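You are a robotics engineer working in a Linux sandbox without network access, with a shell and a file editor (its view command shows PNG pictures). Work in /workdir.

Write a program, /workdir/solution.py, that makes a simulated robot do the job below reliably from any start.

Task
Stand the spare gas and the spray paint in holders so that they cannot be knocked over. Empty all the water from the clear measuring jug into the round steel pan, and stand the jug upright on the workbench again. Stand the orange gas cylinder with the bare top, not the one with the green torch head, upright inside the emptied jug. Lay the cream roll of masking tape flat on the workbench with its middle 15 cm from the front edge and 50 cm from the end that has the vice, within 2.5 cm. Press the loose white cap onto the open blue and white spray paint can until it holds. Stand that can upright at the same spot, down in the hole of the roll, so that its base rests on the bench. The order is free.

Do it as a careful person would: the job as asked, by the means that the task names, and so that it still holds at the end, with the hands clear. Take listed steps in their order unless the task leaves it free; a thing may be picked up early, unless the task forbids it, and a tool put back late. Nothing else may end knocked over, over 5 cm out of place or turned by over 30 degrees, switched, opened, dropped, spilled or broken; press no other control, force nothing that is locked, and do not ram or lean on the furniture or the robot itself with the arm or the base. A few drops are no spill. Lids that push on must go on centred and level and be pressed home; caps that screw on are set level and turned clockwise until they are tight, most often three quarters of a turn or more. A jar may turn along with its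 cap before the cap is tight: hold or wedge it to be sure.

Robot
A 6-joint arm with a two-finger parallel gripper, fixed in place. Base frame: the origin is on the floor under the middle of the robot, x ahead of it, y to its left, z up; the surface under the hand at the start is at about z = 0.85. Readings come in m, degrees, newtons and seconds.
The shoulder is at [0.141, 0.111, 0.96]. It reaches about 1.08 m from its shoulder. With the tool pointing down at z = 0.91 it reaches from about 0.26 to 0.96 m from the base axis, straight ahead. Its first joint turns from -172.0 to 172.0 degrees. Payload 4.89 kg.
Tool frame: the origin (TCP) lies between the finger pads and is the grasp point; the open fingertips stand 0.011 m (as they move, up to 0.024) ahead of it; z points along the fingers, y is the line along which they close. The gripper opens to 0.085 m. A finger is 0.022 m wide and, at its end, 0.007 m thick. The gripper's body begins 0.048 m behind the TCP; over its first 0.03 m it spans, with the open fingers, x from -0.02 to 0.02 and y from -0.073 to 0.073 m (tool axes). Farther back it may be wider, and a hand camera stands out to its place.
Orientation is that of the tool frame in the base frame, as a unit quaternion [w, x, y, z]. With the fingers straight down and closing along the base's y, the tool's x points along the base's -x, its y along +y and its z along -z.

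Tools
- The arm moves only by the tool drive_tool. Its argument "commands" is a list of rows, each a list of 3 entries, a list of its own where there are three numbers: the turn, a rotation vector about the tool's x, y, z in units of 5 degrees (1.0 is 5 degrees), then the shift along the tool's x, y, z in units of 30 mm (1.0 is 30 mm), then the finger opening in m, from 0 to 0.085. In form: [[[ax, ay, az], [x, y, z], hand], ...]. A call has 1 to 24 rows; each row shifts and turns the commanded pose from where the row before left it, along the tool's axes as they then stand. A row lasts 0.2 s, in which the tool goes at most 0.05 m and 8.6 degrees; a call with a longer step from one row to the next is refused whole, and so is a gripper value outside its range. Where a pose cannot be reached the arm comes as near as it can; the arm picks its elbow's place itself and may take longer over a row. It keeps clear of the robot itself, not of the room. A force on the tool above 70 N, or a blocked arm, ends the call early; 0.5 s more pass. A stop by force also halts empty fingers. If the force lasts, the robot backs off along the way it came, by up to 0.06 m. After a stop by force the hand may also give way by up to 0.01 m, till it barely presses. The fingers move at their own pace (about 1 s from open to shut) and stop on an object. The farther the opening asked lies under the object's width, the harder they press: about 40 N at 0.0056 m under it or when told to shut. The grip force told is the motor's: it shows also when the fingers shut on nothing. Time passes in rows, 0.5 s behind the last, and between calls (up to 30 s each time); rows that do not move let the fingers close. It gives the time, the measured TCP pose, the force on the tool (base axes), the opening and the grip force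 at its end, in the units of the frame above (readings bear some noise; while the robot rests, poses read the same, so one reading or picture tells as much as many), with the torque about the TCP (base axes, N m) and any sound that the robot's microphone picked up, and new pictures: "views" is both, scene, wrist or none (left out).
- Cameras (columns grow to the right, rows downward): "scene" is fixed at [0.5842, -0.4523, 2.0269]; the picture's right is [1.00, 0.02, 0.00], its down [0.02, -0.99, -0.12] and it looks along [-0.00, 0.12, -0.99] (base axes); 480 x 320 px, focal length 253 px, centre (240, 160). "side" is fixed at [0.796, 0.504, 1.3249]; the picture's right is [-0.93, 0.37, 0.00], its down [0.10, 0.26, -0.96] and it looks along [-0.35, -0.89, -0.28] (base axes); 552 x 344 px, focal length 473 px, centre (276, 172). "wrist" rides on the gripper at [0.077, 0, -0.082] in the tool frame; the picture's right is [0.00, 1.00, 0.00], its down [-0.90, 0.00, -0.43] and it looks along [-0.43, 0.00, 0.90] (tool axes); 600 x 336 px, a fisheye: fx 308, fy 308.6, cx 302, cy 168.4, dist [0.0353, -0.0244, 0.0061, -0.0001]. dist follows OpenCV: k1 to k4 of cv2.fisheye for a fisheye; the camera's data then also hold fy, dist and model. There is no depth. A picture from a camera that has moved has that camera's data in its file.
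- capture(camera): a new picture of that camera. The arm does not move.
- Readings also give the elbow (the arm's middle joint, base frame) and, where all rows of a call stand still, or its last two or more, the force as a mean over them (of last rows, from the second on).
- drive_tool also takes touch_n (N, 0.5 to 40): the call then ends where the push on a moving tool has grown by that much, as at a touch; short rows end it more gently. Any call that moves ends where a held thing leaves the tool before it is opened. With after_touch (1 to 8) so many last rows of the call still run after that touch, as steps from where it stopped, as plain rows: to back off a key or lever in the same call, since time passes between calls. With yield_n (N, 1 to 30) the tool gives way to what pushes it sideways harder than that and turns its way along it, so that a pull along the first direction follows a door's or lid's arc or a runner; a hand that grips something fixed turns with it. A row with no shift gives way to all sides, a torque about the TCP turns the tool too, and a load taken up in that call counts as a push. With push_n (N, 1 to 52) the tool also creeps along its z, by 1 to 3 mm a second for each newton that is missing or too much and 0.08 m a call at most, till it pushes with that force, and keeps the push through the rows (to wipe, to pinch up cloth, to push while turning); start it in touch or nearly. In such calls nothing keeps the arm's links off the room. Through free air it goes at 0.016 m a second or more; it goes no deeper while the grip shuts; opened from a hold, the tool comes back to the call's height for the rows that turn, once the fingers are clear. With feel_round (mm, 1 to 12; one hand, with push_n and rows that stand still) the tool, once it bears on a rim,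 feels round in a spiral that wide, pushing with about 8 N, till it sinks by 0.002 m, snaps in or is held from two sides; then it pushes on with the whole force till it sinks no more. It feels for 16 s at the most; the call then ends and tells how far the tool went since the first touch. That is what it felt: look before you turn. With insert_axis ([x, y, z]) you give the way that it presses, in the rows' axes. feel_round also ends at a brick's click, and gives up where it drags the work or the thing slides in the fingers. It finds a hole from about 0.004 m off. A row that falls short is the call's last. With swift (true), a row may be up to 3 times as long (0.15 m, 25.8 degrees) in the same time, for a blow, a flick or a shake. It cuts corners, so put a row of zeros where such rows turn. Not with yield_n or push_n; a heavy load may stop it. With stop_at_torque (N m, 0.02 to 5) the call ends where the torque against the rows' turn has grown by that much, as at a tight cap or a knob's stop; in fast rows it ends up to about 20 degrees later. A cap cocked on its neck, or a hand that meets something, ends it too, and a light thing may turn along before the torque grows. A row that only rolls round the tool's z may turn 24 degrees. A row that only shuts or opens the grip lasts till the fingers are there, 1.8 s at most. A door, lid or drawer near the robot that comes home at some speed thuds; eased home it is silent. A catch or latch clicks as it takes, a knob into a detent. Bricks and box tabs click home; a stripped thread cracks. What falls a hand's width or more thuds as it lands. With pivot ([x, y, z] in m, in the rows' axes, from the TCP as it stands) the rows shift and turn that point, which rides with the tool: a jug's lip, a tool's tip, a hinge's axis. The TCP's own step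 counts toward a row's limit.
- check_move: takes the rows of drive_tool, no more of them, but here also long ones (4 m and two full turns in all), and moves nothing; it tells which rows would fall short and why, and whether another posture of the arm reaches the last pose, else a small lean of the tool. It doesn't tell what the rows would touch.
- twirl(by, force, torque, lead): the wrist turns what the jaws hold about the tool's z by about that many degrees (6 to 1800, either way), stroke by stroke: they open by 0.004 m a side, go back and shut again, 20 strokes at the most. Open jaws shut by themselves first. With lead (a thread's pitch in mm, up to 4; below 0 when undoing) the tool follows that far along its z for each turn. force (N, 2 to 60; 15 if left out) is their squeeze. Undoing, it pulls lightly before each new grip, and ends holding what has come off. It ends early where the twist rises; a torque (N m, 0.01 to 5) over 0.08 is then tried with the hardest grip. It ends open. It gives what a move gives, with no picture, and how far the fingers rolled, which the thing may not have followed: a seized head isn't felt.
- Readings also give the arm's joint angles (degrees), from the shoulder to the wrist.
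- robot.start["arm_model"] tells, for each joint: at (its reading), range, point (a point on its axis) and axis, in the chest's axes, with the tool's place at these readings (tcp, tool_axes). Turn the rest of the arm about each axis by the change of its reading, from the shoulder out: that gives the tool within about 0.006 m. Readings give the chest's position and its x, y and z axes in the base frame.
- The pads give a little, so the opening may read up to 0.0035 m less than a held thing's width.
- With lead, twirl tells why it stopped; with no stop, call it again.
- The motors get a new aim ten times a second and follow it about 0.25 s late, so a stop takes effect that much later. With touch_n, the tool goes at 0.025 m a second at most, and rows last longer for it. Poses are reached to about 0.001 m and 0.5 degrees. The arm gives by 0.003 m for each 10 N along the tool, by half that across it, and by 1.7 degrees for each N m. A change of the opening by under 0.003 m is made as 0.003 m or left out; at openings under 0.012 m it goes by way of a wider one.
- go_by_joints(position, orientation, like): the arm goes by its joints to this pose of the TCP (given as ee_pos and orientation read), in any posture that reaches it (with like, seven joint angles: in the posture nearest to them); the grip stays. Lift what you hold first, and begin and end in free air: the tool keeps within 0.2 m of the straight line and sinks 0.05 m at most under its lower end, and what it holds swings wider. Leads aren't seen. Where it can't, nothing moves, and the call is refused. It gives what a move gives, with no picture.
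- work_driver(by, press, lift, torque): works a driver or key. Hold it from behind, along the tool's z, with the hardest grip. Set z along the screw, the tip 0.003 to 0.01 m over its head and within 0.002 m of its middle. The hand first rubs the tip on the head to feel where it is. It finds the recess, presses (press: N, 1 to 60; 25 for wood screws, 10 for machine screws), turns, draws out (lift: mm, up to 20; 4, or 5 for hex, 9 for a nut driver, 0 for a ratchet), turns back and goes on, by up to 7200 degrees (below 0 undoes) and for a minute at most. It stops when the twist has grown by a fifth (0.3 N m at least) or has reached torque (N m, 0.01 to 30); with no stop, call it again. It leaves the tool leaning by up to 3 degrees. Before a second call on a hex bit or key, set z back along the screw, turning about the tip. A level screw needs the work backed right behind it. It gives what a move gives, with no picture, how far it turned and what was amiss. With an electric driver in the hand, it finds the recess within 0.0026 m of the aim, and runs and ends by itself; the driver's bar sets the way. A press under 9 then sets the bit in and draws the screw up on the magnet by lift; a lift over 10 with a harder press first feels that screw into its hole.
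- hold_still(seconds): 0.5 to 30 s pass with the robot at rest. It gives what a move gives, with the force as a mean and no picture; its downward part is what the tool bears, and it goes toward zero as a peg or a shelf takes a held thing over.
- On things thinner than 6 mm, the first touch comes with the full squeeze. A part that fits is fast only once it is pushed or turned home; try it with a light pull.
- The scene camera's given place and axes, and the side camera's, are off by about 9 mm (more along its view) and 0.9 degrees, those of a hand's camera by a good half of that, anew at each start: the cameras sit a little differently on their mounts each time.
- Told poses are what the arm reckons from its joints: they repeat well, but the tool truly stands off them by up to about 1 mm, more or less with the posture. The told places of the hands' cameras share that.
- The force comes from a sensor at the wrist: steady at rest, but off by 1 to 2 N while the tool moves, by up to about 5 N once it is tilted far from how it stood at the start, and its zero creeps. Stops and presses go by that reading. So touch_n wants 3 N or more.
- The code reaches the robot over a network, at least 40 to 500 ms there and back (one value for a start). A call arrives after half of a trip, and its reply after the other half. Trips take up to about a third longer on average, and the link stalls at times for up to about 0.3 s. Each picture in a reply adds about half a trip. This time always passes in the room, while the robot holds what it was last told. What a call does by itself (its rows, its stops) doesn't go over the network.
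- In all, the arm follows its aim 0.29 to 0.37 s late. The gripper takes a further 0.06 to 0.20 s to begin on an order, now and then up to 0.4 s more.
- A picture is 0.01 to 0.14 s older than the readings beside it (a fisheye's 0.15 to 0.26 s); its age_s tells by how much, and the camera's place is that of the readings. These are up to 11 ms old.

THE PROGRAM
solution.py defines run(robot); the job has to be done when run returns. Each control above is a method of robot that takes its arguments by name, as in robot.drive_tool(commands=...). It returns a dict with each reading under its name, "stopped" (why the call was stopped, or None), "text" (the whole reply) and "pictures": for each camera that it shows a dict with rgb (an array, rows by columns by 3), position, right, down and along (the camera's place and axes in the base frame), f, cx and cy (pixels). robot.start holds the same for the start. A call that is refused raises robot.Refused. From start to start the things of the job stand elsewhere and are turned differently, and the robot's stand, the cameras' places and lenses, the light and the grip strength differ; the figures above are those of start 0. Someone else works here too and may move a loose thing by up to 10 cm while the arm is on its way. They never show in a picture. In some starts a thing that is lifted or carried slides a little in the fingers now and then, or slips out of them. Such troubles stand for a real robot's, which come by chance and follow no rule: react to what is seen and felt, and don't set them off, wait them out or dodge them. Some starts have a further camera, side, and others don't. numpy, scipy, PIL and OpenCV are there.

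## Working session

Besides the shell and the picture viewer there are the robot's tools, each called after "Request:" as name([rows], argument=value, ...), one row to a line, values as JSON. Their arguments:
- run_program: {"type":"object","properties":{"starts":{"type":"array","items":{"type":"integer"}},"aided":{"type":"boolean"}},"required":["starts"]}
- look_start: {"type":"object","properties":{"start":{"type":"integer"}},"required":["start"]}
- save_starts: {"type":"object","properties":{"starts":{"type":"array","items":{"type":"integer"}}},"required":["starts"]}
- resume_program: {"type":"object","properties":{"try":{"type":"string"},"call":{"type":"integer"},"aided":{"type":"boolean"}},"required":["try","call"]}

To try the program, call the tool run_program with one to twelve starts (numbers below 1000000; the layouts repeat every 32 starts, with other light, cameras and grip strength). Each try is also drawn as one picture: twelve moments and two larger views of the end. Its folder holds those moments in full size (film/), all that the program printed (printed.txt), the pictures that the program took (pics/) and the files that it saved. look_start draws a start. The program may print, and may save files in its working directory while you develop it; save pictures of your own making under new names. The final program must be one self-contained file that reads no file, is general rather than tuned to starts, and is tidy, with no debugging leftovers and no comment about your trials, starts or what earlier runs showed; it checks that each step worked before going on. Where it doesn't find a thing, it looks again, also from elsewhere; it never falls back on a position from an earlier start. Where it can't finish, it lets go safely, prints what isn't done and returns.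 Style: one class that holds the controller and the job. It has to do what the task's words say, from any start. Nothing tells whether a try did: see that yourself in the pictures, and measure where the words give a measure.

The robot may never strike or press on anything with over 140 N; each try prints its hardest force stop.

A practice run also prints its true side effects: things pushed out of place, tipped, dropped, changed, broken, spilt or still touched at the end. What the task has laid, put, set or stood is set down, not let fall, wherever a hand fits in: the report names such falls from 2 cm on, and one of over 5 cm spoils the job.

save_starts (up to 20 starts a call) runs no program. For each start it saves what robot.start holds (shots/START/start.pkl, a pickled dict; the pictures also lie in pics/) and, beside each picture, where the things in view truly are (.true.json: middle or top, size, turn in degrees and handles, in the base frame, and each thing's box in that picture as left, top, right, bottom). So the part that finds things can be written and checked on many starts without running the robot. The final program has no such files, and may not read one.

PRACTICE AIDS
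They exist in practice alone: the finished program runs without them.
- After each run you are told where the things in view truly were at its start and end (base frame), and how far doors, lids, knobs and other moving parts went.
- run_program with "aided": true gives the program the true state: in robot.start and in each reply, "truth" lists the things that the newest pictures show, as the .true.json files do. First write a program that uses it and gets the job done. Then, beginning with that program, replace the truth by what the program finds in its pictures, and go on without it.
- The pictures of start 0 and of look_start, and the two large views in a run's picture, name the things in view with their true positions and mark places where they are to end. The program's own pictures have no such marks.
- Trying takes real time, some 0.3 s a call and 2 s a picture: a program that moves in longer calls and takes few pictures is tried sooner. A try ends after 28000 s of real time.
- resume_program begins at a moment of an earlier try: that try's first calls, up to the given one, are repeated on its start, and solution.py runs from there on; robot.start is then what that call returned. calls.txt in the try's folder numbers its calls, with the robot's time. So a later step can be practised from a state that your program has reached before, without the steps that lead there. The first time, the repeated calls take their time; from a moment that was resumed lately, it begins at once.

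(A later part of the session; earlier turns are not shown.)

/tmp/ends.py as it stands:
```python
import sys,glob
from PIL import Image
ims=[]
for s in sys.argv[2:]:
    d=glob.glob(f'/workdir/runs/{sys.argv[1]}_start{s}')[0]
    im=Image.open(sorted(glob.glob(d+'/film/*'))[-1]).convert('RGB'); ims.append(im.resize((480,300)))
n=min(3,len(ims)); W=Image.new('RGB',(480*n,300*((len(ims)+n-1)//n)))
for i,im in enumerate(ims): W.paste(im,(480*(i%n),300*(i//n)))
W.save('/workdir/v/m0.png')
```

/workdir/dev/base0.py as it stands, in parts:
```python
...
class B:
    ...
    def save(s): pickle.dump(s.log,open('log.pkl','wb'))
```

View /workdir/v/m1.png

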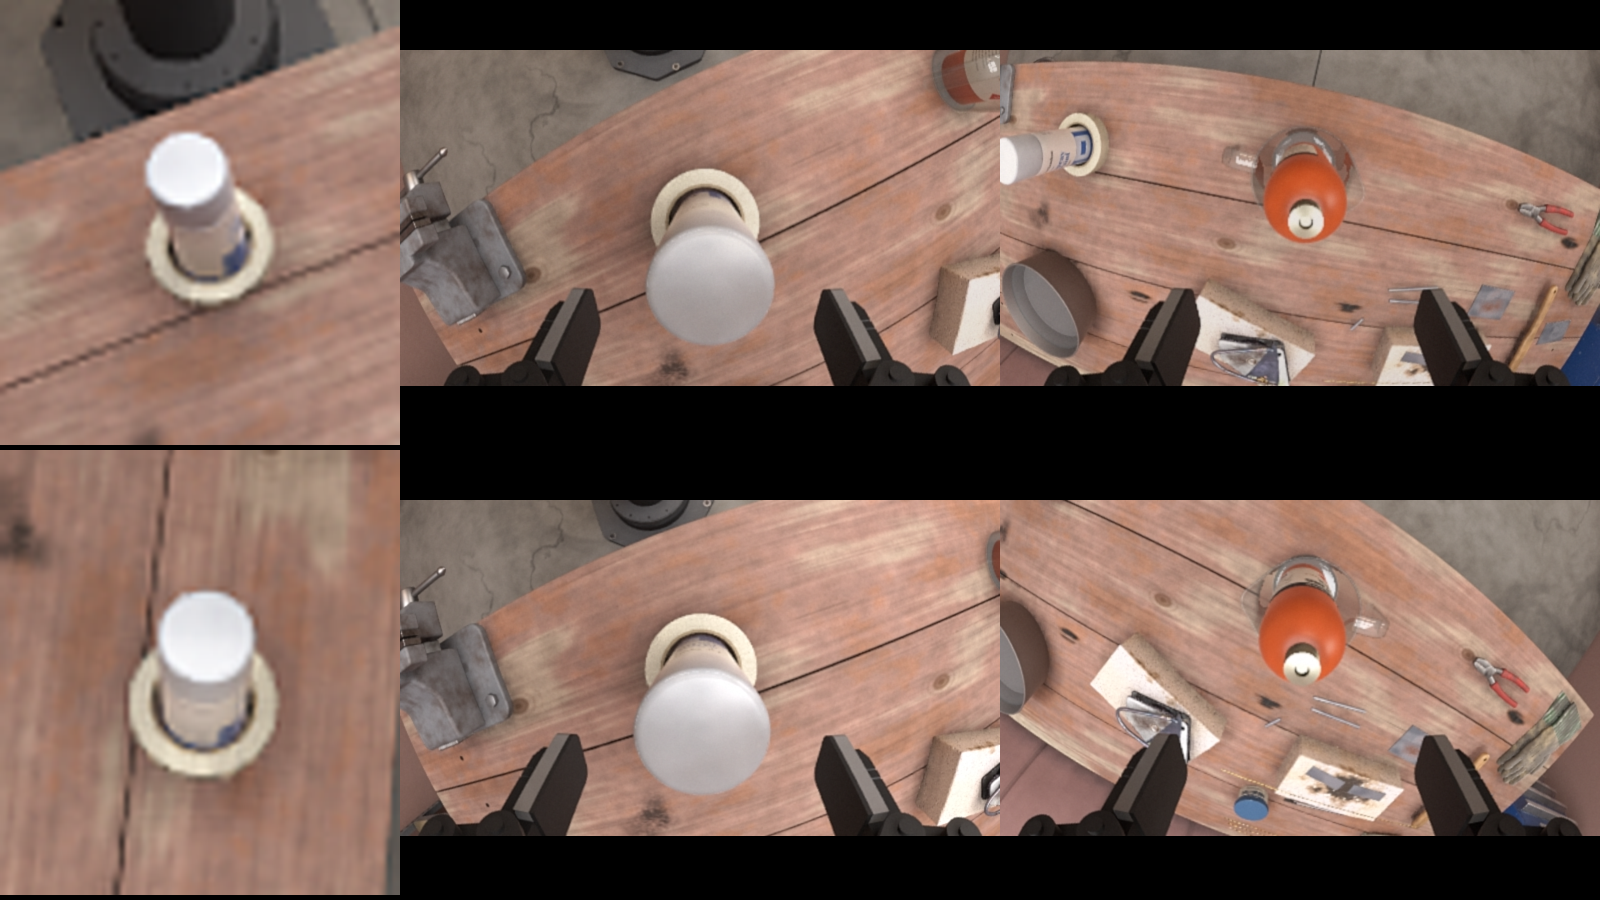

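Request:
run_program(starts=[612,613,614,615,616,617,618,619,620,621,622,623])

```text
start 612: the program ran to its end; ended at 405 s after 163 calls; force stops 0; side effects: none; picture: runs/040_start612/film.png
truly, at the start (base frame, m): measuring jug middle [0.602, -0.244, 0.922], turned -164.0 degrees; quench pan middle [0.652, -0.684, 0.9], turned -73.0 degrees; workbench top top [0.849, -0.354, 0.85], turned -135.0 degrees; gas cylinder middle [0.79, -0.062, 0.988], turned 53.0 degrees; masking tape middle [0.305, -0.694, 0.862], turned -64.0 degrees; spray can middle [0.448, -0.325, 0.939], turned -120.0 degrees; vice jaw middle [0.063, -0.587, 0.92], slid to 0.0 (shut 0.0, open 0.08); lid middle [0.247, -0.488, 0.876], turned -135.0 degrees; vice screw bar middle [0.01, -0.534, 0.896], turned to 0.0 degrees (shut 0.0, open 200.0)
truly, at the end (base frame, m): measuring jug middle [0.637, -0.206, 0.922], turned -141.0 degrees; quench pan middle [0.652, -0.684, 0.9], turned -73.0 degrees; workbench top top [0.849, -0.354, 0.85], turned -135.0 degrees; gas cylinder middle [0.653, -0.201, 0.992], turned 38.0 degrees; masking tape middle [0.388, -0.461, 0.862], turned -30.0 degrees; spray can middle [0.386, -0.459, 0.939], turned -120.0 degrees; lid middle [0.386, -0.459, 1.023], turned -120.0 degrees
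truly, parts that move: vice jaw slides from 0 (shut) to 80 (open) mm: 0 at the start, 0 to 0 on the way, 0 at the end; vice screw bar turns from 0 (shut) to 200 (open) degrees: 0 at the start, 0 to 0 on the way, 0 at the end
The job is done.

start 613: the program ran to its end; ended at 468 s after 169 calls; force stops 0; side effects: none; picture: runs/040_start613/film.png
truly, at the start (base frame, m): measuring jug middle [0.555, -0.219, 0.922], turned 9.0 degrees; quench pan middle [0.594, -0.636, 0.9], turned -141.0 degrees; workbench top top [0.813, -0.389, 0.85], turned -135.0 degrees; gas cylinder middle [0.767, -0.25, 0.988], turned -104.0 degrees; masking tape middle [0.427, -0.835, 0.862], turned 116.0 degrees; spray can middle [0.507, -0.466, 0.939], turned -66.0 degrees; lid middle [0.212, -0.523, 0.876], turned -135.0 degrees
truly, at the end (base frame, m): measuring jug middle [0.586, -0.225, 0.922], turned 40.0 degrees; quench pan middle [0.594, -0.636, 0.9], turned -141.0 degrees; workbench top top [0.813, -0.389, 0.85], turned -135.0 degrees; gas cylinder middle [0.575, -0.238, 0.992], turned -89.0 degrees; masking tape middle [0.354, -0.494, 0.862], turned 132.0 degrees; spray can middle [0.353, -0.494, 0.939], turned -81.0 degrees; lid middle [0.353, -0.494, 1.023], turned -115.0 degrees
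truly, parts that move: vice jaw slides from 0 (shut) to 80 (open) mm: 0 at the start, 0 to 0 on the way, 0 at the end; vice screw bar turns from 0 (shut) to 200 (open) degrees: 0 at the start, 0 to 0 on the way, 0 at the end
The job is done.

start 614: the program ran to its end; ended at 462 s after 173 calls; force stops 0; side effects: none; picture: runs/040_start614/film.png
truly, at the start (base frame, m): measuring jug middle [0.58, -0.247, 0.922], turned 159.0 degrees; quench pan middle [0.651, -0.671, 0.9], turned 134.0 degrees; workbench top top [0.849, -0.353, 0.85], turned -135.0 degrees; gas cylinder middle [0.746, -0.03, 0.988], turned 96.0 degrees; masking tape middle [0.268, -0.736, 0.862], turned 49.0 degrees; spray can middle [0.529, -0.512, 0.939], turned 2.0 degrees; lid middle [0.248, -0.488, 0.876], turned -135.0 degrees
truly, at the end (base frame, m): measuring jug middle [0.575, -0.263, 0.922], turned -160.0 degrees; quench pan middle [0.651, -0.671, 0.9], turned 134.0 degrees; workbench top top [0.849, -0.353, 0.85], turned -135.0 degrees; gas cylinder middle [0.592, -0.261, 0.992], turned 81.0 degrees; masking tape middle [0.392, -0.458, 0.862], turned 65.0 degrees; spray can middle [0.392, -0.457, 0.939], turned 2.0 degrees; lid middle [0.392, -0.457, 1.023], turned -119.0 degrees
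truly, parts that move: vice jaw slides from 0 (shut) to 80 (open) mm: 0 at the start, 0 to 0 on the way, 0 at the end; vice screw bar turns from 0 (shut) to 200 (open) degrees: 0 at the start, 0 to 0 on the way, 0 at the end
The job is done.

start 615: the program ran to its end; ended at 503 s after 175 calls; force stops 0; side effects: none; picture: runs/040_start615/film.png
truly, at the start (base frame, m): measuring jug middle [0.486, -0.162, 0.922], turned -152.0 degrees; quench pan middle [0.596, -0.602, 0.9], turned -61.0 degrees; workbench top top [0.813, -0.318, 0.85], turned -135.0 degrees; gas cylinder middle [0.791, -0.092, 0.988], turned 25.0 degrees; masking tape middle [0.343, -0.698, 0.862], turned -68.0 degrees; spray can middle [0.582, -0.285, 0.939], turned 133.0 degrees; lid middle [0.212, -0.453, 0.876], turned -135.0 degrees; vice jaw middle [0.028, -0.551, 0.92], slid to 0.0 (shut 0.0, open 0.08)
truly, at the end (base frame, m): measuring jug middle [0.627, -0.109, 0.922], turned -139.0 degrees; quench pan middle [0.596, -0.602, 0.9], turned -61.0 degrees; workbench top top [0.813, -0.318, 0.85], turned -135.0 degrees; gas cylinder middle [0.639, -0.096, 0.992], turned -31.0 degrees; masking tape middle [0.356, -0.423, 0.862], turned -53.0 degrees; spray can middle [0.357, -0.423, 0.939], turned 115.0 degrees
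truly, parts that move: vice jaw slides from 0 (shut) to 80 (open) mm: 0 at the start, 0 to 0 on the way, 0 at the end; vice screw bar turns from 0 (shut) to 200 (open) degrees: 0 at the start, 0 to 0 on the way, 0 at the end
The job is done.

start 616: the program ran to its end; ended at 434 s after 172 calls; force stops 0; side effects: none; picture: runs/040_start616/film.png
truly, at the start (base frame, m): measuring jug middle [0.586, -0.199, 0.922], turned -29.0 degrees; quench pan middle [0.634, -0.776, 0.9], turned 15.0 degrees; workbench top top [0.778, -0.353, 0.85], turned -135.0 degrees; gas cylinder middle [0.642, 0.016, 0.988], turned 92.0 degrees; masking tape middle [0.347, -0.404, 0.862], turned 72.0 degrees; spray can middle [0.453, -0.508, 0.939], turned 123.0 degrees
truly, at the end (base frame, m): measuring jug middle [0.601, -0.234, 0.922], turned -102.0 degrees; quench pan middle [0.634, -0.776, 0.9], turned 15.0 degrees; workbench top top [0.778, -0.353, 0.85], turned -135.0 degrees; gas cylinder middle [0.607, -0.22, 0.992], turned 77.0 degrees; masking tape middle [0.319, -0.458, 0.862], turned 88.0 degrees; spray can middle [0.319, -0.458, 0.939], turned 123.0 degrees; brazed steel bracket middle [0.795, -0.413, 0.94], turned -135.0 degrees; welding magnet middle [0.816, -0.409, 0.925], turned -135.0 degrees; lid middle [0.319, -0.458, 1.023], turned -119.0 degrees
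truly, parts that move: vice jaw slides from 0 (shut) to 80 (open) mm: 0 at the start, 0 to 0 on the way, 0 at the end; vice screw bar turns from 0 (shut) to 200 (open) degrees: 0 at the start, 0 to 0 on the way, 0 at the end
The job is done.

start 617: the program ran to its end; ended at 405 s after 156 calls; force stops 0; side effects: none; picture: runs/040_start617/film.png
truly, at the start (base frame, m): measuring jug middle [0.58, -0.219, 0.922], turned -115.0 degrees; quench pan middle [0.68, -0.73, 0.9], turned 87.0 degrees; workbench top top [0.884, -0.389, 0.85], turned -135.0 degrees; gas cylinder middle [0.833, -0.247, 0.988], turned 68.0 degrees; masking tape middle [0.32, -0.801, 0.862], turned -56.0 degrees; spray can middle [0.651, -0.46, 0.939], turned 140.0 degrees
truly, at the end (base frame, m): measuring jug middle [0.632, -0.239, 0.922], turned -140.0 degrees; quench pan middle [0.68, -0.73, 0.9], turned 87.0 degrees; workbench top top [0.884, -0.389, 0.85], turned -135.0 degrees; gas cylinder middle [0.643, -0.229, 0.992], turned 83.0 degrees; masking tape middle [0.425, -0.492, 0.862], turned -40.0 degrees; spray can middle [0.425, -0.492, 0.939], turned 124.0 degrees; lid middle [0.425, -0.492, 1.023], turned -120.0 degrees
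truly, parts that move: vice jaw slides from 0 (shut) to 80 (open) mm: 0 at the start, 0 to 0 on the way, 0 at the end; vice screw bar turns from 0 (shut) to 200 (open) degrees: 0 at the start, 0 to 0 on the way, 0 at the end
The job is done.

start 618: the program ran to its end; ended at 473 s after 177 calls; force stops 0; side effects: none; picture: runs/040_start618/film.png
truly, at the start (base frame, m): measuring jug middle [0.518, -0.308, 0.922], turned -130.0 degrees; quench pan middle [0.552, -0.58, 0.9], turned -135.0 degrees; gas cylinder middle [0.699, -0.254, 0.988], turned 72.0 degrees; masking tape middle [0.426, -0.752, 0.862], turned 107.0 degrees; spray can middle [0.395, -0.225, 0.939], turned 37.0 degrees
truly, at the end (base frame, m): measuring jug middle [0.514, -0.318, 0.922], turned -101.0 degrees; quench pan middle [0.552, -0.58, 0.9], turned -135.0 degrees; workbench top top [0.778, -0.354, 0.85], turned -135.0 degrees; gas cylinder middle [0.519, -0.307, 0.992], turned 57.0 degrees; masking tape middle [0.32, -0.46, 0.862], turned 106.0 degrees; spray can middle [0.319, -0.459, 0.939], turned 22.0 degrees; lid middle [0.319, -0.459, 1.023], turned -120.0 degrees; brazed steel bracket middle [0.795, -0.413, 0.94], turned -135.0 degrees
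truly, parts that move: vice jaw slides from 0 (shut) to 80 (open) mm: 0 at the start, 0 to 0 on the way, 0 at the end; vice screw bar turns from 0 (shut) to 200 (open) degrees: 0 at the start, 0 to 0 on the way, 0 at the end
The job is done.

start 619: the program ran to its end; ended at 410 s after 157 calls; force stops 0; side effects: none; picture: runs/040_start619/film.png
truly, at the start (base frame, m): measuring jug middle [0.653, -0.21, 0.922], turned -116.0 degrees; quench pan middle [0.563, -0.721, 0.9], turned -147.0 degrees; workbench top top [0.849, -0.353, 0.85], turned -135.0 degrees; gas cylinder middle [0.697, -0.009, 0.988], turned 24.0 degrees; masking tape middle [0.271, -0.684, 0.862], turned 148.0 degrees; spray can middle [0.49, -0.363, 0.939], turned 128.0 degrees; lid middle [0.248, -0.488, 0.876], turned -135.0 degrees; vice jaw middle [0.063, -0.587, 0.92], slid to 0.0 (shut 0.0, open 0.08); vice screw bar middle [0.011, -0.534, 0.896], turned to 0.0 degrees (shut 0.0, open 200.0)
truly, at the end (base frame, m): measuring jug middle [0.639, -0.208, 0.922], turned -144.0 degrees; quench pan middle [0.563, -0.721, 0.9], turned -147.0 degrees; workbench top top [0.849, -0.353, 0.85], turned -135.0 degrees; gas cylinder middle [0.652, -0.2, 0.992], turned 8.0 degrees; masking tape middle [0.388, -0.459, 0.862], turned -122.0 degrees; spray can middle [0.389, -0.457, 0.939], turned 129.0 degrees; lid middle [0.389, -0.457, 1.023], turned -119.0 degrees
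truly, parts that move: vice jaw slides from 0 (shut) to 80 (open) mm: 0 at the start, 0 to 0 on the way, 0 at the end; vice screw bar turns from 0 (shut) to 200 (open) degrees: 0 at the start, 0 to 0 on the way, 0 at the end
The job is done.

start 620: the program ran to its end; ended at 466 s after 182 calls; force stops 0; side effects: none; picture: runs/040_start620/film.png
truly, at the start (base frame, m): measuring jug middle [0.62, -0.23, 0.922], turned 84.0 degrees; quench pan middle [0.534, -0.705, 0.9], turned -131.0 degrees; gas cylinder middle [0.77, -0.045, 0.988], turned 5.0 degrees; masking tape middle [0.272, -0.788, 0.862], turned 155.0 degrees; spray can middle [0.431, -0.313, 0.939], turned 33.0 degrees
truly, at the end (base frame, m): measuring jug middle [0.626, -0.235, 0.922], turned 58.0 degrees; quench pan middle [0.534, -0.705, 0.9], turned -131.0 degrees; workbench top top [0.813, -0.318, 0.85], turned -135.0 degrees; gas cylinder middle [0.62, -0.249, 0.992], turned -10.0 degrees; masking tape middle [0.353, -0.425, 0.862], turned -161.0 degrees; spray can middle [0.352, -0.424, 0.939], turned 38.0 degrees; lid middle [0.352, -0.424, 1.023], turned -117.0 degrees; brazed steel bracket middle [0.831, -0.377, 0.94], turned -135.0 degrees; welding magnet middle [0.851, -0.373, 0.925], turned -135.0 degrees; fire brick middle [0.82, -0.379, 0.882], turned -156.0 degrees
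truly, parts that move: vice jaw slides from 0 (shut) to 80 (open) mm: 0 at the start, 0 to 0 on the way, 0 at the end; vice screw bar turns from 0 (shut) to 200 (open) degrees: 0 at the start, 0 to 0 on the way, 0 at the end
Trouble: the can met something on its way down
The job is done.

start 621: the program ran to its end; ended at 471 s after 173 calls; force stops 0; side effects: none; picture: runs/040_start621/film.png
truly, at the start (base frame, m): measuring jug middle [0.577, -0.235, 0.922], turned 180.0 degrees; quench pan middle [0.738, -0.72, 0.9], turned 154.0 degrees; workbench top top [0.884, -0.389, 0.85], turned -135.0 degrees; gas cylinder middle [0.734, -0.11, 0.988], turned 96.0 degrees; masking tape middle [0.434, -0.835, 0.862], turned 50.0 degrees; spray can middle [0.469, -0.364, 0.939], turned 103.0 degrees; lid middle [0.283, -0.523, 0.876], turned -135.0 degrees; vice jaw middle [0.099, -0.622, 0.92], slid to 0.0 (shut 0.0, open 0.08); vice screw bar middle [0.046, -0.569, 0.896], turned to 0.0 degrees (shut 0.0, open 200.0)
truly, at the end (base frame, m): measuring jug middle [0.618, -0.264, 0.922], turned 62.0 degrees; quench pan middle [0.738, -0.72, 0.9], turned 154.0 degrees; workbench top top [0.884, -0.389, 0.85], turned -135.0 degrees; gas cylinder middle [0.613, -0.279, 0.992], turned 96.0 degrees; masking tape middle [0.427, -0.494, 0.862], turned 155.0 degrees; spray can middle [0.427, -0.493, 0.939], turned 73.0 degrees; lid middle [0.427, -0.493, 1.023], turned -119.0 degrees
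truly, parts that move: vice jaw slides from 0 (shut) to 80 (open) mm: 0 at the start, 0 to 0 on the way, 0 at the end; vice screw bar turns from 0 (shut) to 200 (open) degrees: 0 at the start, 0 to 0 on the way, 0 at the end
The job is done.

start 622: the program ran to its end; ended at 492 s after 186 calls; force stops 0; side effects: none; picture: runs/040_start622/film.png
truly, at the start (base frame, m): measuring jug middle [0.574, -0.225, 0.922], turned -106.0 degrees; quench pan middle [0.605, -0.773, 0.9], turned 138.0 degrees; workbench top top [0.849, -0.353, 0.85], turned -135.0 degrees; gas cylinder middle [0.703, -0.014, 0.988], turned 173.0 degrees; masking tape middle [0.305, -0.75, 0.862], turned -52.0 degrees; spray can middle [0.361, -0.327, 0.939], turned -125.0 degrees
truly, at the end (base frame, m): measuring jug middle [0.563, -0.251, 0.922], turned -72.0 degrees; quench pan middle [0.605, -0.773, 0.9], turned 138.0 degrees; workbench top top [0.849, -0.353, 0.85], turned -135.0 degrees; gas cylinder middle [0.558, -0.239, 0.992], turned 173.0 degrees; masking tape middle [0.39, -0.458, 0.862], turned -67.0 degrees; spray can middle [0.389, -0.458, 0.939], turned -124.0 degrees; lid middle [0.389, -0.458, 1.023], turned -120.0 degrees
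truly, parts that move: vice jaw slides from 0 (shut) to 80 (open) mm: 0 at the start, 0 to 0 on the way, 0 at the end; vice screw bar turns from 0 (shut) to 200 (open) degrees: 0 at the start, 0 to 0 on the way, 0 at the end
Trouble: the jug slipped out of the fingers
The job is done.

start 623: the program ran to its end; ended at 451 s after 173 calls; force stops 0; side effects: none; picture: runs/040_start623/film.png
truly, at the start (base frame, m): measuring jug middle [0.635, -0.187, 0.922], turned 41.0 degrees; quench pan middle [0.771, -0.758, 0.9], turned 145.0 degrees; workbench top top [0.919, -0.354, 0.85], turned -135.0 degrees; gas cylinder middle [0.882, -0.13, 0.988], turned 51.0 degrees; masking tape middle [0.474, -0.751, 0.862], turned -146.0 degrees; spray can middle [0.574, -0.351, 0.939], turned -125.0 degrees
truly, at the end (base frame, m): measuring jug middle [0.669, -0.21, 0.922], turned 61.0 degrees; quench pan middle [0.771, -0.758, 0.9], turned 145.0 degrees; workbench top top [0.919, -0.354, 0.85], turned -135.0 degrees; gas cylinder middle [0.661, -0.224, 0.992], turned 51.0 degrees; masking tape middle [0.463, -0.463, 0.862], turned -100.0 degrees; spray can middle [0.463, -0.464, 0.939], turned 175.0 degrees; lid middle [0.463, -0.464, 1.023], turned -117.0 degrees
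truly, parts that move: vice jaw slides from 0 (shut) to 80 (open) mm: 0 at the start, 0 to 0 on the way, 0 at the end; vice screw bar turns from 0 (shut) to 200 (open) degrees: 0 at the start, 0 to 0 on the way, 0 at the end
Trouble: the tape slipped out of the fingers
The job is done.
```

View /workdir/runs/040_start622/film.png

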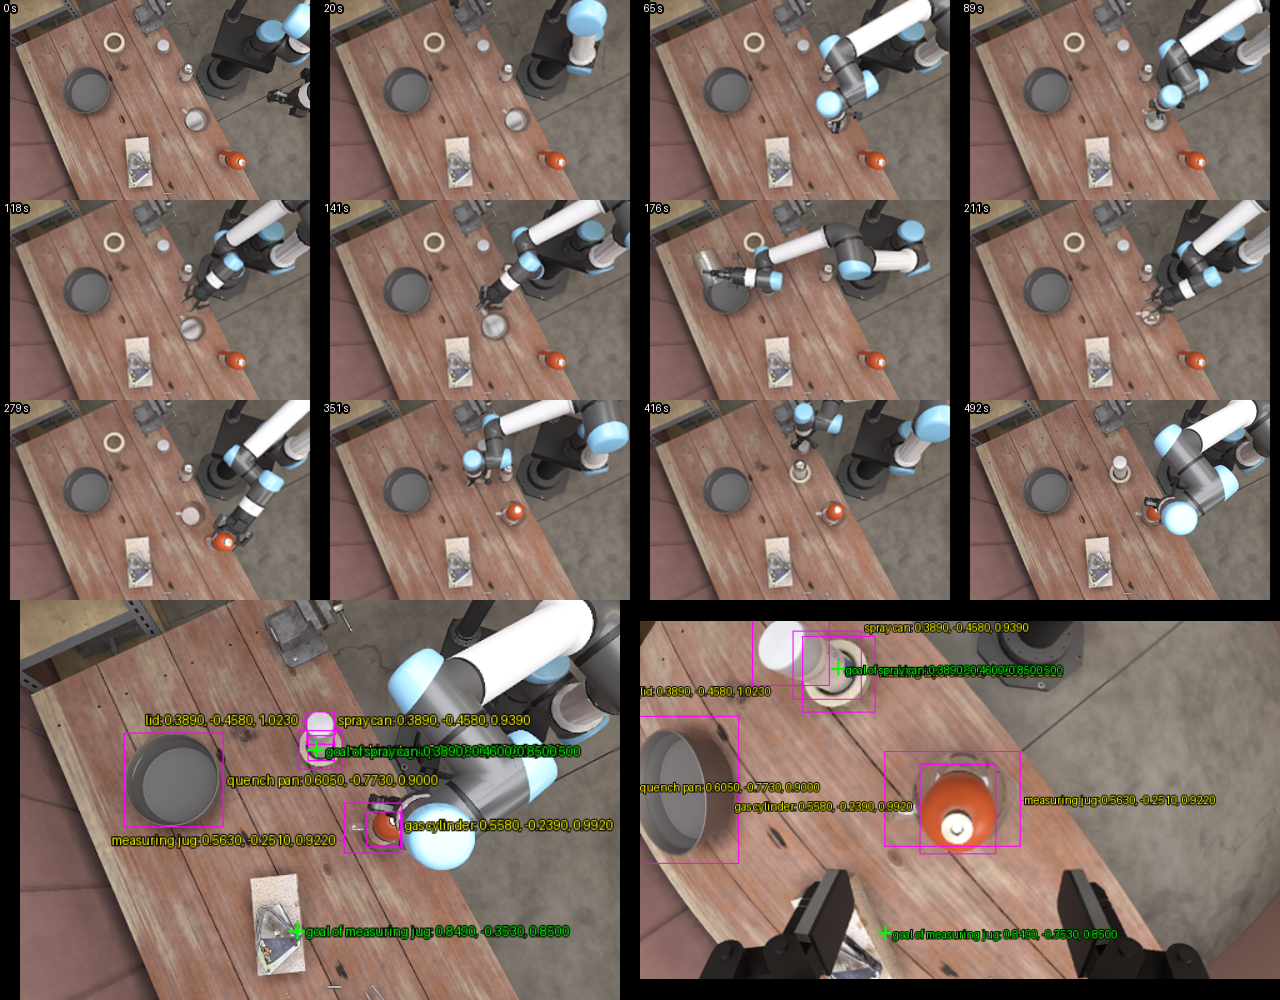

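```bash
cd /workdir && python3 /tmp/ends.py 040 615 620 623 && cut -c1-170 runs/040_start622/calls.txt | sed -n 1,110p
```

```text
1 0.1 s capture
2 0.3 s capture
3 3.4 s drive_tool
4 3.5 s capture
5 6.8 s drive_tool
6 6.9 s capture
7 10.4 s drive_tool
8 10.5 s capture
9 12.9 s drive_tool
10 13.1 s capture
11 16.5 s drive_tool
12 16.6 s capture
13 20.4 s drive_tool
14 20.5 s capture
15 47.3 s drive_tool
16 50.7 s drive_tool
17 50.8 s capture
18 55.7 s drive_tool
19 55.8 s capture
20 59.9 s drive_tool
21 60.2 s capture
22 64.9 s drive_tool
23 65.0 s capture
24 69.2 s drive_tool
25 69.4 s capture
26 72.1 s capture
27 77.2 s drive_tool
28 81.0 s drive_tool
29 82.4 s drive_tool
30 86.1 s drive_tool
31 87.3 s hold_still
32 88.9 s drive_tool
33 91.3 s drive_tool
34 94.1 s drive_tool
35 95.5 s drive_tool
36 98.5 s drive_tool
37 100.1 s drive_tool
38 102.9 s drive_tool
39 105.5 s drive_tool
40 105.6 s capture
41 109.9 s drive_tool
42 110.0 s capture
43 117.8 s drive_tool
44 121.5 s drive_tool
45 122.9 s drive_tool
46 125.5 s drive_tool
47 126.9 s drive_tool
48 128.5 s drive_tool
49 129.7 s hold_still
50 131.1 s drive_tool
51 133.4 s drive_tool
52 134.7 s hold_still
53 140.7 s drive_tool
54 145.1 s drive_tool
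55 149.4 s drive_tool
56 154.2 s drive_tool
57 154.3 s capture
58 155.6 s hold_still
59 159.0 s drive_tool
60 163.3 s drive_tool
61 167.7 s drive_tool
62 171.9 s drive_tool
63 176.1 s drive_tool
64 180.7 s hold_still
65 184.1 s drive_tool
66 187.8 s drive_tool
67 189.1 s hold_still
68 195.3 s drive_tool
69 199.9 s drive_tool
70 204.5 s drive_tool
71 207.2 s drive_tool
72 208.6 s drive_tool
73 210.1 s drive_tool
74 211.5 s drive_tool
75 213.9 s drive_tool
76 218.1 s drive_tool
77 218.2 s capture
78 222.4 s drive_tool
79 222.6 s capture
80 229.4 s drive_tool
81 229.5 s capture
82 233.7 s drive_tool
83 233.9 s capture
84 240.6 s drive_tool
85 240.7 s capture
86 244.9 s drive_tool
87 245.0 s capture
88 252.0 s drive_tool
89 252.1 s capture
90 257.6 s drive_tool
91 257.7 s capture
92 260.4 s drive_tool
93 260.5 s capture
94 262.4 s drive_tool
95 267.6 s drive_tool
96 268.8 s hold_still
97 270.8 s drive_tool
98 273.2 s drive_tool
99 278.7 s drive_tool
100 283.8 s drive_tool
101 285.2 s drive_tool
102 289.2 s drive_tool
103 293.1 s drive_tool
104 296.9 s drive_tool
105 298.3 s drive_tool
106 301.7 s drive_tool
107 306.3 s drive_tool
108 306.4 s capture
109 310.9 s drive_tool
110 311.1 s capture
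```

View /workdir/v/m0.png

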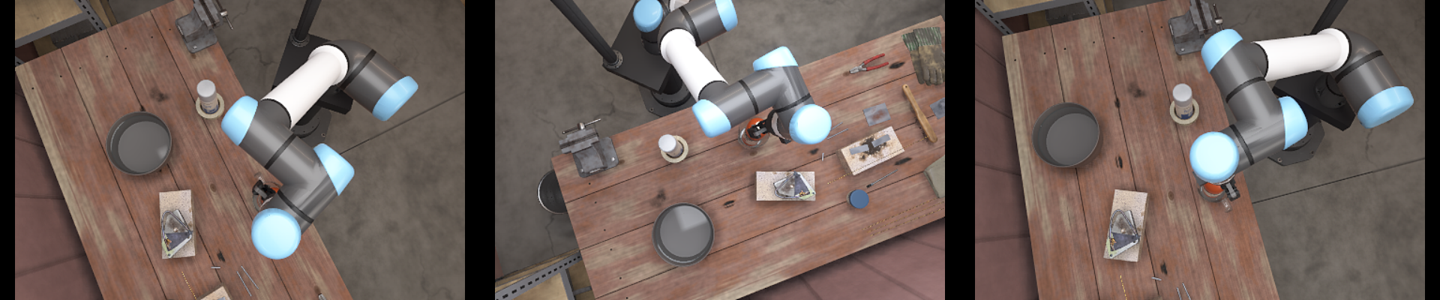

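View /workdir/runs/040_start620/film.png

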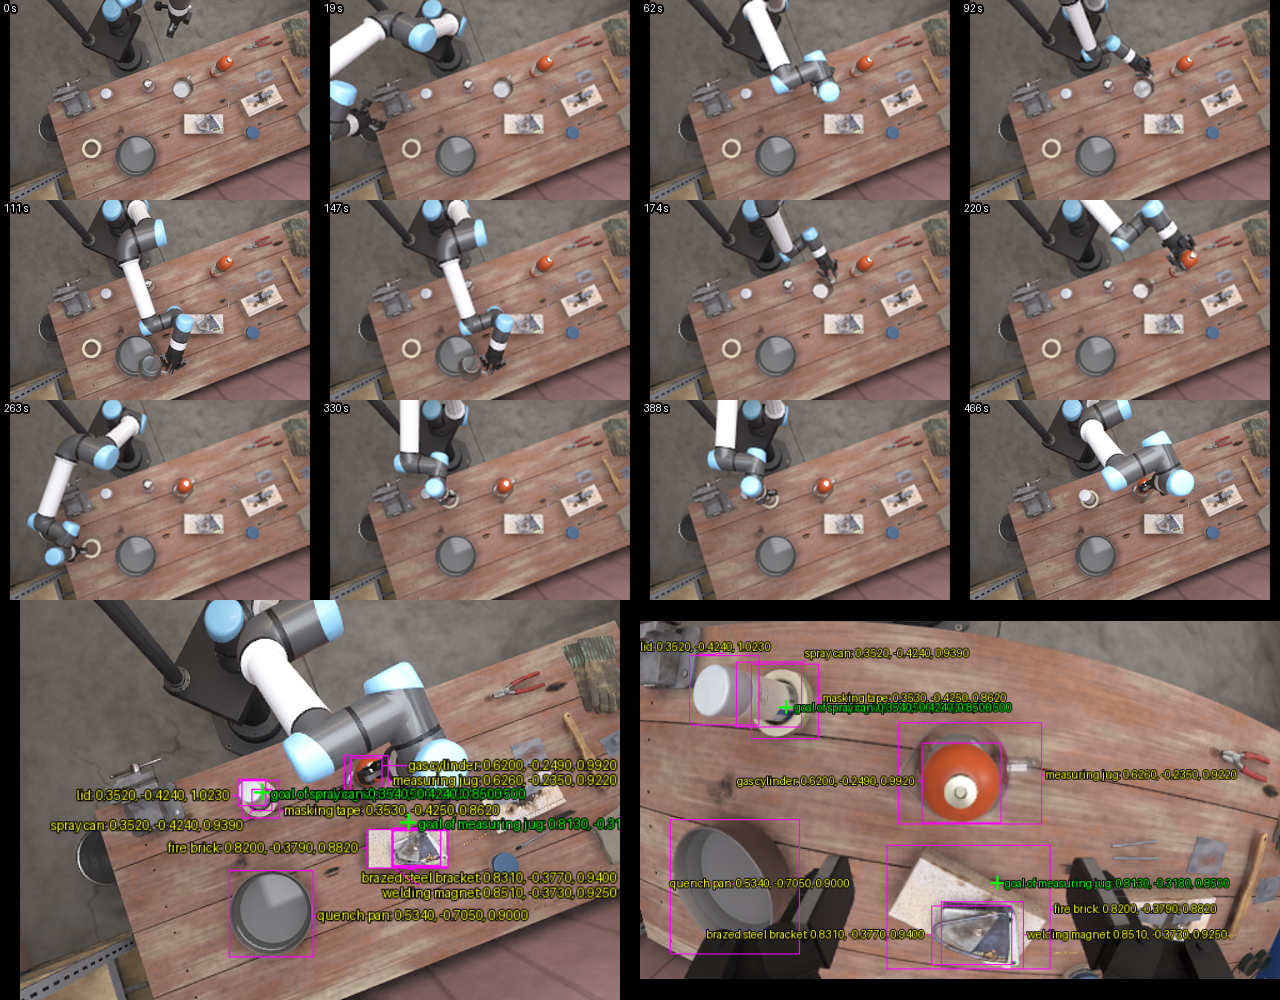

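```bash
cd /workdir && cut -c1-170 runs/040_start620/calls.txt | sed -n 100,182p | tr '\n' ';'; ls runs/040_start620/pics | grep png | tr '\n' ' '; grep -n "met something" solution.py
```

```text
100 278.4 s drive_tool;101 283.3 s drive_tool;102 284.7 s drive_tool;103 287.8 s drive_tool;104 289.3 s drive_tool;105 291.9 s drive_tool;106 295.2 s drive_tool;107 295.3 s capture;108 299.3 s drive_tool;109 299.5 s capture;110 303.2 s drive_tool;111 303.4 s capture;112 306.2 s drive_tool;113 306.4 s capture;114 308.2 s drive_tool;115 312.8 s drive_tool;116 314.1 s hold_still;117 316.4 s drive_tool;118 318.8 s drive_tool;119 323.8 s drive_tool;120 323.9 s capture;121 325.6 s drive_tool;122 328.5 s drive_tool;123 329.6 s drive_tool;124 331.7 s drive_tool;125 336.4 s drive_tool;126 337.9 s drive_tool;127 340.2 s drive_tool;128 341.4 s drive_tool;129 342.8 s drive_tool;130 346.1 s drive_tool;131 348.5 s drive_tool;132 348.7 s capture;133 351.7 s drive_tool;134 351.9 s capture;135 356.4 s drive_tool;136 356.6 s capture;137 359.7 s drive_tool;138 359.9 s capture;139 362.0 s drive_tool;140 366.6 s drive_tool;141 367.9 s hold_still;142 370.2 s drive_tool;143 372.6 s drive_tool;144 377.5 s drive_tool;145 377.7 s capture;146 379.4 s drive_tool;147 383.3 s drive_tool;148 384.7 s drive_tool;149 387.9 s drive_tool;150 388.1 s capture;151 392.2 s drive_tool;152 392.4 s capture;153 397.2 s drive_tool;154 397.4 s capture;155 400.6 s drive_tool;156 400.8 s capture;157 403.1 s drive_tool;158 406.9 s drive_tool;159 408.2 s hold_still;160 410.5 s drive_tool;161 412.9 s drive_tool;162 418.4 s drive_tool;163 424.4 s drive_tool;164 429.1 s drive_tool;165 429.2 s capture;166 430.9 s drive_tool;167 434.7 s drive_tool;168 436.6 s drive_tool;169 438.4 s drive_tool;170 440.2 s drive_tool;171 442.7 s drive_tool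;172 443.9 s hold_still;173 445.5 s drive_tool;174 446.9 s drive_tool;175 449.8 s drive_tool;176 452.8 s drive_tool;177 453.0 s capture;178 456.7 s drive_tool;179 456.9 s capture;180 461.9 s drive_tool;181 462.0 s capture;182 466.0 s drive_tool;000_scene.png 000_side.png 000_wrist.png 001_scene.png 002_wrist.png 004_wrist.png 007_wrist.png 009_wrist.png 012_wrist.png 014_wrist.png 017_wrist.png 021_wrist.png 024_wrist.png 026_wrist.png 029_wrist.png 031_wrist.png 032_scene.png 052_scene.png 083_wrist.png 085_wrist.png 088_wrist.png 090_wrist.png 092_wrist.png 111_wrist.png 114_wrist.png 116_wrist.png 119_wrist.png 134_wrist.png 136_wrist.png 138_wrist.png 140_wrist.png 148_wrist.png 162_wrist.png 164_wrist.png 166_wrist.png 168_wrist.png 176_wrist.png 182_wrist.png 184_wrist.png 186_wrist.png 188_wrist.png 198_wrist.png 211_wrist.png 213_wrist.png 216_wrist.png 1100:            raise RuntimeError(f"the fingers met something on their way to the {name}")
1192:            raise RuntimeError(f"the {self.held} met something on its way down")
```

Request:
run_program(starts=[624,625,626,627,628,629,630,631])

```text
start 624: the program ran to its end; ended at 397 s after 155 calls; force stops 0; side effects: none; picture: runs/041_start624/film.png
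truly, at the start (base frame, m): measuring jug middle [0.57, -0.188, 0.922], turned 75.0 degrees; quench pan middle [0.7, -0.795, 0.9], turned -37.0 degrees; workbench top top [0.849, -0.353, 0.85], turned -135.0 degrees; gas cylinder middle [0.718, -0.288, 0.988], turned -36.0 degrees; masking tape middle [0.437, -0.479, 0.862], turned -28.0 degrees; spray can middle [0.388, -0.284, 0.939], turned -136.0 degrees; vice jaw middle [0.063, -0.587, 0.92], slid to 0.0 (shut 0.0, open 0.08); vice screw bar middle [0.011, -0.534, 0.896], turned to 0.0 degrees (shut 0.0, open 200.0); lid middle [0.248, -0.488, 0.876], turned -135.0 degrees
truly, at the end (base frame, m): measuring jug middle [0.598, -0.209, 0.922], turned 61.0 degrees; quench pan middle [0.7, -0.795, 0.9], turned -37.0 degrees; workbench top top [0.849, -0.353, 0.85], turned -135.0 degrees; gas cylinder middle [0.591, -0.225, 0.992], turned -81.0 degrees; masking tape middle [0.391, -0.46, 0.862], turned -58.0 degrees; spray can middle [0.393, -0.459, 0.939], turned -135.0 degrees; lid middle [0.393, -0.459, 1.023], turned -120.0 degrees
truly, parts that move: vice jaw slides from 0 (shut) to 80 (open) mm: 0 at the start, 0 to 0 on the way, 0 at the end; vice screw bar turns from 0 (shut) to 200 (open) degrees: 0 at the start, 0 to 0 on the way, 0 at the end
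The job is done.

start 625: the program ran to its end; ended at 416 s after 160 calls; force stops 0; side effects: none; picture: runs/041_start625/film.png
truly, at the start (base frame, m): measuring jug middle [0.546, 0.237, 0.922], turned -82.0 degrees; quench pan middle [0.897, 0.019, 0.9], turned -78.0 degrees; workbench top top [0.7, 0.4, 0.85], turned -90.0 degrees; gas cylinder middle [0.466, 0.435, 0.988], turned -93.0 degrees; masking tape middle [0.617, -0.225, 0.862], turned -83.0 degrees; spray can middle [0.358, 0.344, 0.939], turned 140.0 degrees
truly, at the end (base frame, m): measuring jug middle [0.578, 0.269, 0.922], turned -44.0 degrees; quench pan middle [0.897, 0.019, 0.9], turned -78.0 degrees; workbench top top [0.7, 0.4, 0.85], turned -90.0 degrees; gas cylinder middle [0.569, 0.281, 0.992], turned -77.0 degrees; masking tape middle [0.45, 0.0, 0.862], turned -68.0 degrees; spray can middle [0.45, 0.001, 0.939], turned 112.0 degrees; brazed steel bracket middle [0.754, 0.37, 0.94], turned -90.0 degrees; lid middle [0.45, 0.001, 1.023], turned -73.0 degrees; welding magnet middle [0.766, 0.388, 0.925], turned -90.0 degrees; fire brick middle [0.748, 0.362, 0.882], turned -111.0 degrees
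truly, parts that move: vice jaw slides from 0 (shut) to 80 (open) mm: 0 at the start, 0 to 0 on the way, 0 at the end; vice screw bar turns from 0 (shut) to 200 (open) degrees: 0 at the start, 0 to 0 on the way, 0 at the end
The job is done.

start 626: the program ran to its end; ended at 568 s after 207 calls; force stops 0; side effects: none; picture: runs/041_start626/film.png
truly, at the start (base frame, m): measuring jug middle [0.679, -0.193, 0.922], turned -68.0 degrees; quench pan middle [0.708, -0.781, 0.9], turned 154.0 degrees; workbench top top [0.884, -0.389, 0.85], turned -135.0 degrees; gas cylinder middle [0.812, -0.101, 0.988], turned -40.0 degrees; masking tape middle [0.211, -0.788, 0.862], turned -71.0 degrees; spray can middle [0.496, -0.386, 0.939], turned -24.0 degrees; vice jaw middle [0.099, -0.622, 0.92], slid to 0.0 (shut 0.0, open 0.08); vice screw bar middle [0.046, -0.569, 0.896], turned to 0.0 degrees (shut 0.0, open 200.0); lid middle [0.283, -0.523, 0.876], turned -135.0 degrees
truly, at the end (base frame, m): measuring jug middle [0.68, -0.204, 0.922], turned -118.0 degrees; quench pan middle [0.708, -0.781, 0.9], turned 154.0 degrees; workbench top top [0.884, -0.389, 0.85], turned -135.0 degrees; gas cylinder middle [0.692, -0.192, 0.992], turned -39.0 degrees; masking tape middle [0.427, -0.494, 0.862], turned -125.0 degrees; spray can middle [0.426, -0.495, 0.939], turned -24.0 degrees
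truly, parts that move: vice jaw slides from 0 (shut) to 80 (open) mm: 0 at the start, 0 to 0 on the way, 0 at the end; vice screw bar turns from 0 (shut) to 200 (open) degrees: 0 at the start, 0 to 0 on the way, 0 at the end
Trouble: the tape slipped out of the fingers
Trouble: the cap slipped out of the fingers
The job is done.

start 627: the program ran to its end; ended at 454 s after 166 calls; force stops 0; side effects: none; picture: runs/041_start627/film.png
truly, at the start (base frame, m): measuring jug middle [0.604, -0.066, 0.922], turned 55.0 degrees; quench pan middle [0.68, -0.698, 0.9], turned -10.0 degrees; workbench top top [0.813, -0.318, 0.85], turned -135.0 degrees; gas cylinder middle [0.707, -0.154, 0.988], turned 142.0 degrees; masking tape middle [0.219, -0.604, 0.862], turned 137.0 degrees; spray can middle [0.435, -0.32, 0.939], turned 93.0 degrees
truly, at the end (base frame, m): measuring jug middle [0.726, -0.001, 0.922], turned 80.0 degrees; quench pan middle [0.68, -0.698, 0.9], turned -10.0 degrees; workbench top top [0.813, -0.318, 0.85], turned -135.0 degrees; gas cylinder middle [0.726, -0.015, 0.992], turned 142.0 degrees; masking tape middle [0.354, -0.425, 0.862], turned 93.0 degrees; spray can middle [0.354, -0.423, 0.939], turned 94.0 degrees
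truly, parts that move: vice jaw slides from 0 (shut) to 80 (open) mm: 0 at the start, 0 to 0 on the way, 0 at the end; vice screw bar turns from 0 (shut) to 200 (open) degrees: 0 at the start, 0 to 0 on the way, 0 at the end
The job is done.

start 628: the program ran to its end; ended at 528 s after 183 calls; force stops 0; side effects: none; picture: runs/041_start628/film.png
truly, at the start (base frame, m): measuring jug middle [0.674, -0.205, 0.922], turned 8.0 degrees; quench pan middle [0.614, -0.699, 0.9], turned -94.0 degrees; workbench top top [0.778, -0.353, 0.85], turned -135.0 degrees; gas cylinder middle [0.433, -0.194, 0.988], turned 144.0 degrees; masking tape middle [0.269, -0.84, 0.862], turned 158.0 degrees; spray can middle [0.405, -0.345, 0.939], turned -136.0 degrees; lid middle [0.177, -0.488, 0.876], turned -135.0 degrees
truly, at the end (base frame, m): measuring jug middle [0.712, -0.185, 0.922], turned -27.0 degrees; quench pan middle [0.614, -0.699, 0.9], turned -94.0 degrees; workbench top top [0.778, -0.353, 0.85], turned -135.0 degrees; gas cylinder middle [0.702, -0.177, 0.992], turned 147.0 degrees; masking tape middle [0.319, -0.46, 0.862], turned -128.0 degrees; spray can middle [0.321, -0.46, 0.939], turned -151.0 degrees; brazed steel bracket middle [0.795, -0.413, 0.94], turned -135.0 degrees; welding magnet middle [0.816, -0.409, 0.925], turned -135.0 degrees; round steel bar middle [0.884, -0.106, 0.853], turned -123.0 degrees; fire brick middle [0.785, -0.414, 0.882], turned -156.0 degrees; short bar offcut middle [0.891, -0.233, 0.853], turned -73.0 degrees; steel strip middle [0.995, -0.16, 0.915], turned -141.0 degrees
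truly, parts that move: vice jaw slides from 0 (shut) to 80 (open) mm: 0 at the start, 0 to 0 on the way, 0 at the end; vice screw bar turns from 0 (shut) to 200 (open) degrees: 0 at the start, 0 to 0 on the way, 0 at the end
Trouble: the jug slipped out of the fingers
The job is done.

start 629: the program ran to its end; ended at 436 s after 160 calls; force stops 0; side effects: none; picture: runs/041_start629/film.png
truly, at the start (base frame, m): measuring jug middle [0.62, -0.349, 0.922], turned -51.0 degrees; quench pan middle [0.684, -0.722, 0.9], turned -34.0 degrees; workbench top top [0.849, -0.353, 0.85], turned -135.0 degrees; gas cylinder middle [0.827, -0.085, 0.988], turned 17.0 degrees; masking tape middle [0.439, -0.587, 0.862], turned -45.0 degrees; spray can middle [0.392, -0.311, 0.939], turned -120.0 degrees
truly, at the end (base frame, m): measuring jug middle [0.617, -0.264, 0.922], turned -162.0 degrees; quench pan middle [0.684, -0.722, 0.9], turned -34.0 degrees; workbench top top [0.849, -0.353, 0.85], turned -135.0 degrees; gas cylinder middle [0.633, -0.263, 0.992], turned 17.0 degrees; masking tape middle [0.391, -0.461, 0.862], turned -15.0 degrees; spray can middle [0.391, -0.458, 0.939], turned -119.0 degrees; lid middle [0.391, -0.458, 1.023], turned -117.0 degrees; brazed steel bracket middle [0.866, -0.412, 0.94], turned -135.0 degrees; welding magnet middle [0.886, -0.408, 0.925], turned -135.0 degrees
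truly, parts that move: vice jaw slides from 0 (shut) to 80 (open) mm: 0 at the start, 0 to 0 on the way, 0 at the end; vice screw bar turns from 0 (shut) to 200 (open) degrees: 0 at the start, 0 to 0 on the way, 0 at the end
The job is done.

start 630: the program ran to its end; ended at 436 s after 173 calls; force stops 0; side effects: none; picture: runs/041_start630/film.png
truly, at the start (base frame, m): measuring jug middle [0.635, -0.26, 0.922], turned 55.0 degrees; quench pan middle [0.745, -0.674, 0.9], turned -100.0 degrees; workbench top top [0.849, -0.283, 0.85], turned -135.0 degrees; gas cylinder middle [0.676, -0.039, 0.988], turned -123.0 degrees; masking tape middle [0.43, -0.789, 0.862], turned 115.0 degrees; spray can middle [0.549, -0.431, 0.939], turned -106.0 degrees; vice jaw middle [0.063, -0.516, 0.92], slid to 0.0 (shut 0.0, open 0.08); vice screw bar middle [0.011, -0.463, 0.896], turned to 0.0 degrees (shut 0.0, open 200.0); lid middle [0.248, -0.417, 0.876], turned -135.0 degrees
truly, at the end (base frame, m): measuring jug middle [0.637, -0.26, 0.922], turned 80.0 degrees; quench pan middle [0.745, -0.674, 0.9], turned -100.0 degrees; workbench top top [0.849, -0.283, 0.85], turned -135.0 degrees; gas cylinder middle [0.633, -0.278, 0.992], turned -138.0 degrees; masking tape middle [0.392, -0.387, 0.862], turned 100.0 degrees; spray can middle [0.392, -0.386, 0.939], turned -106.0 degrees; lid middle [0.392, -0.386, 1.023], turned -119.0 degrees; brazed steel bracket middle [0.866, -0.342, 0.94], turned -135.0 degrees; welding magnet middle [0.886, -0.338, 0.925], turned -135.0 degrees
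truly, parts that move: vice jaw slides from 0 (shut) to 80 (open) mm: 0 at the start, 0 to 0 on the way, 0 at the end; vice screw bar turns from 0 (shut) to 200 (open) degrees: 0 at the start, 0 to 0 on the way, 0 at the end
The job is done.

start 631: the program ran to its end; ended at 536 s after 189 calls; force stops 0; side effects: none; picture: runs/041_start631/film.png
truly, at the start (base frame, m): measuring jug middle [0.579, -0.344, 0.922], turned 156.0 degrees; quench pan middle [0.715, -0.805, 0.9], turned 31.0 degrees; workbench top top [0.849, -0.424, 0.85], turned -135.0 degrees; gas cylinder middle [0.793, -0.16, 0.988], turned 129.0 degrees; masking tape middle [0.412, -0.771, 0.862], turned -137.0 degrees; spray can middle [0.464, -0.437, 0.939], turned 174.0 degrees
truly, at the end (base frame, m): measuring jug middle [0.622, -0.344, 0.922], turned 62.0 degrees; quench pan middle [0.715, -0.805, 0.9], turned 31.0 degrees; workbench top top [0.849, -0.424, 0.85], turned -135.0 degrees; gas cylinder middle [0.618, -0.359, 0.992], turned 109.0 degrees; masking tape middle [0.391, -0.533, 0.862], turned -93.0 degrees; spray can middle [0.393, -0.531, 0.939], turned 164.0 degrees; lid middle [0.393, -0.531, 1.023], turned -119.0 degrees; brazed steel bracket middle [0.866, -0.483, 0.94], turned -135.0 degrees; welding magnet middle [0.886, -0.479, 0.925], turned -135.0 degrees
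truly, parts that move: vice jaw slides from 0 (shut) to 80 (open) mm: 0 at the start, 0 to 0 on the way, 0 at the end; vice screw bar turns from 0 (shut) to 200 (open) degrees: 0 at the start, 0 to 0 on the way, 0 at the end
Trouble: the can slipped out of the fingers
The job is done.
```

```bash
cd /workdir && python3 - <<'E'
from PIL import Image, ImageDraw
import glob
runs=[('040',615),('041',626),('041',627),('041',628)]
W=Image.new('RGB',(1200,336*len(runs)))
for r,(n,s) in enumerate(runs):
    d=f'runs/{n}_start{s}'
    ps=sorted(glob.glob(d+'/pics/*_wrist.png'))[-2:]
    for i,p in enumerate(ps):
        im=Image.open(p).convert('RGB'); ImageDraw.Draw(im).text((4,4),f'{s} {p.split("/")[-1]}',fill=(255,255,0))
        W.paste(im,(600*i,336*r))
W.save('v/m1.png')
E
cmp solution.py bak/final_039.py && echo same
```

```text
same
```

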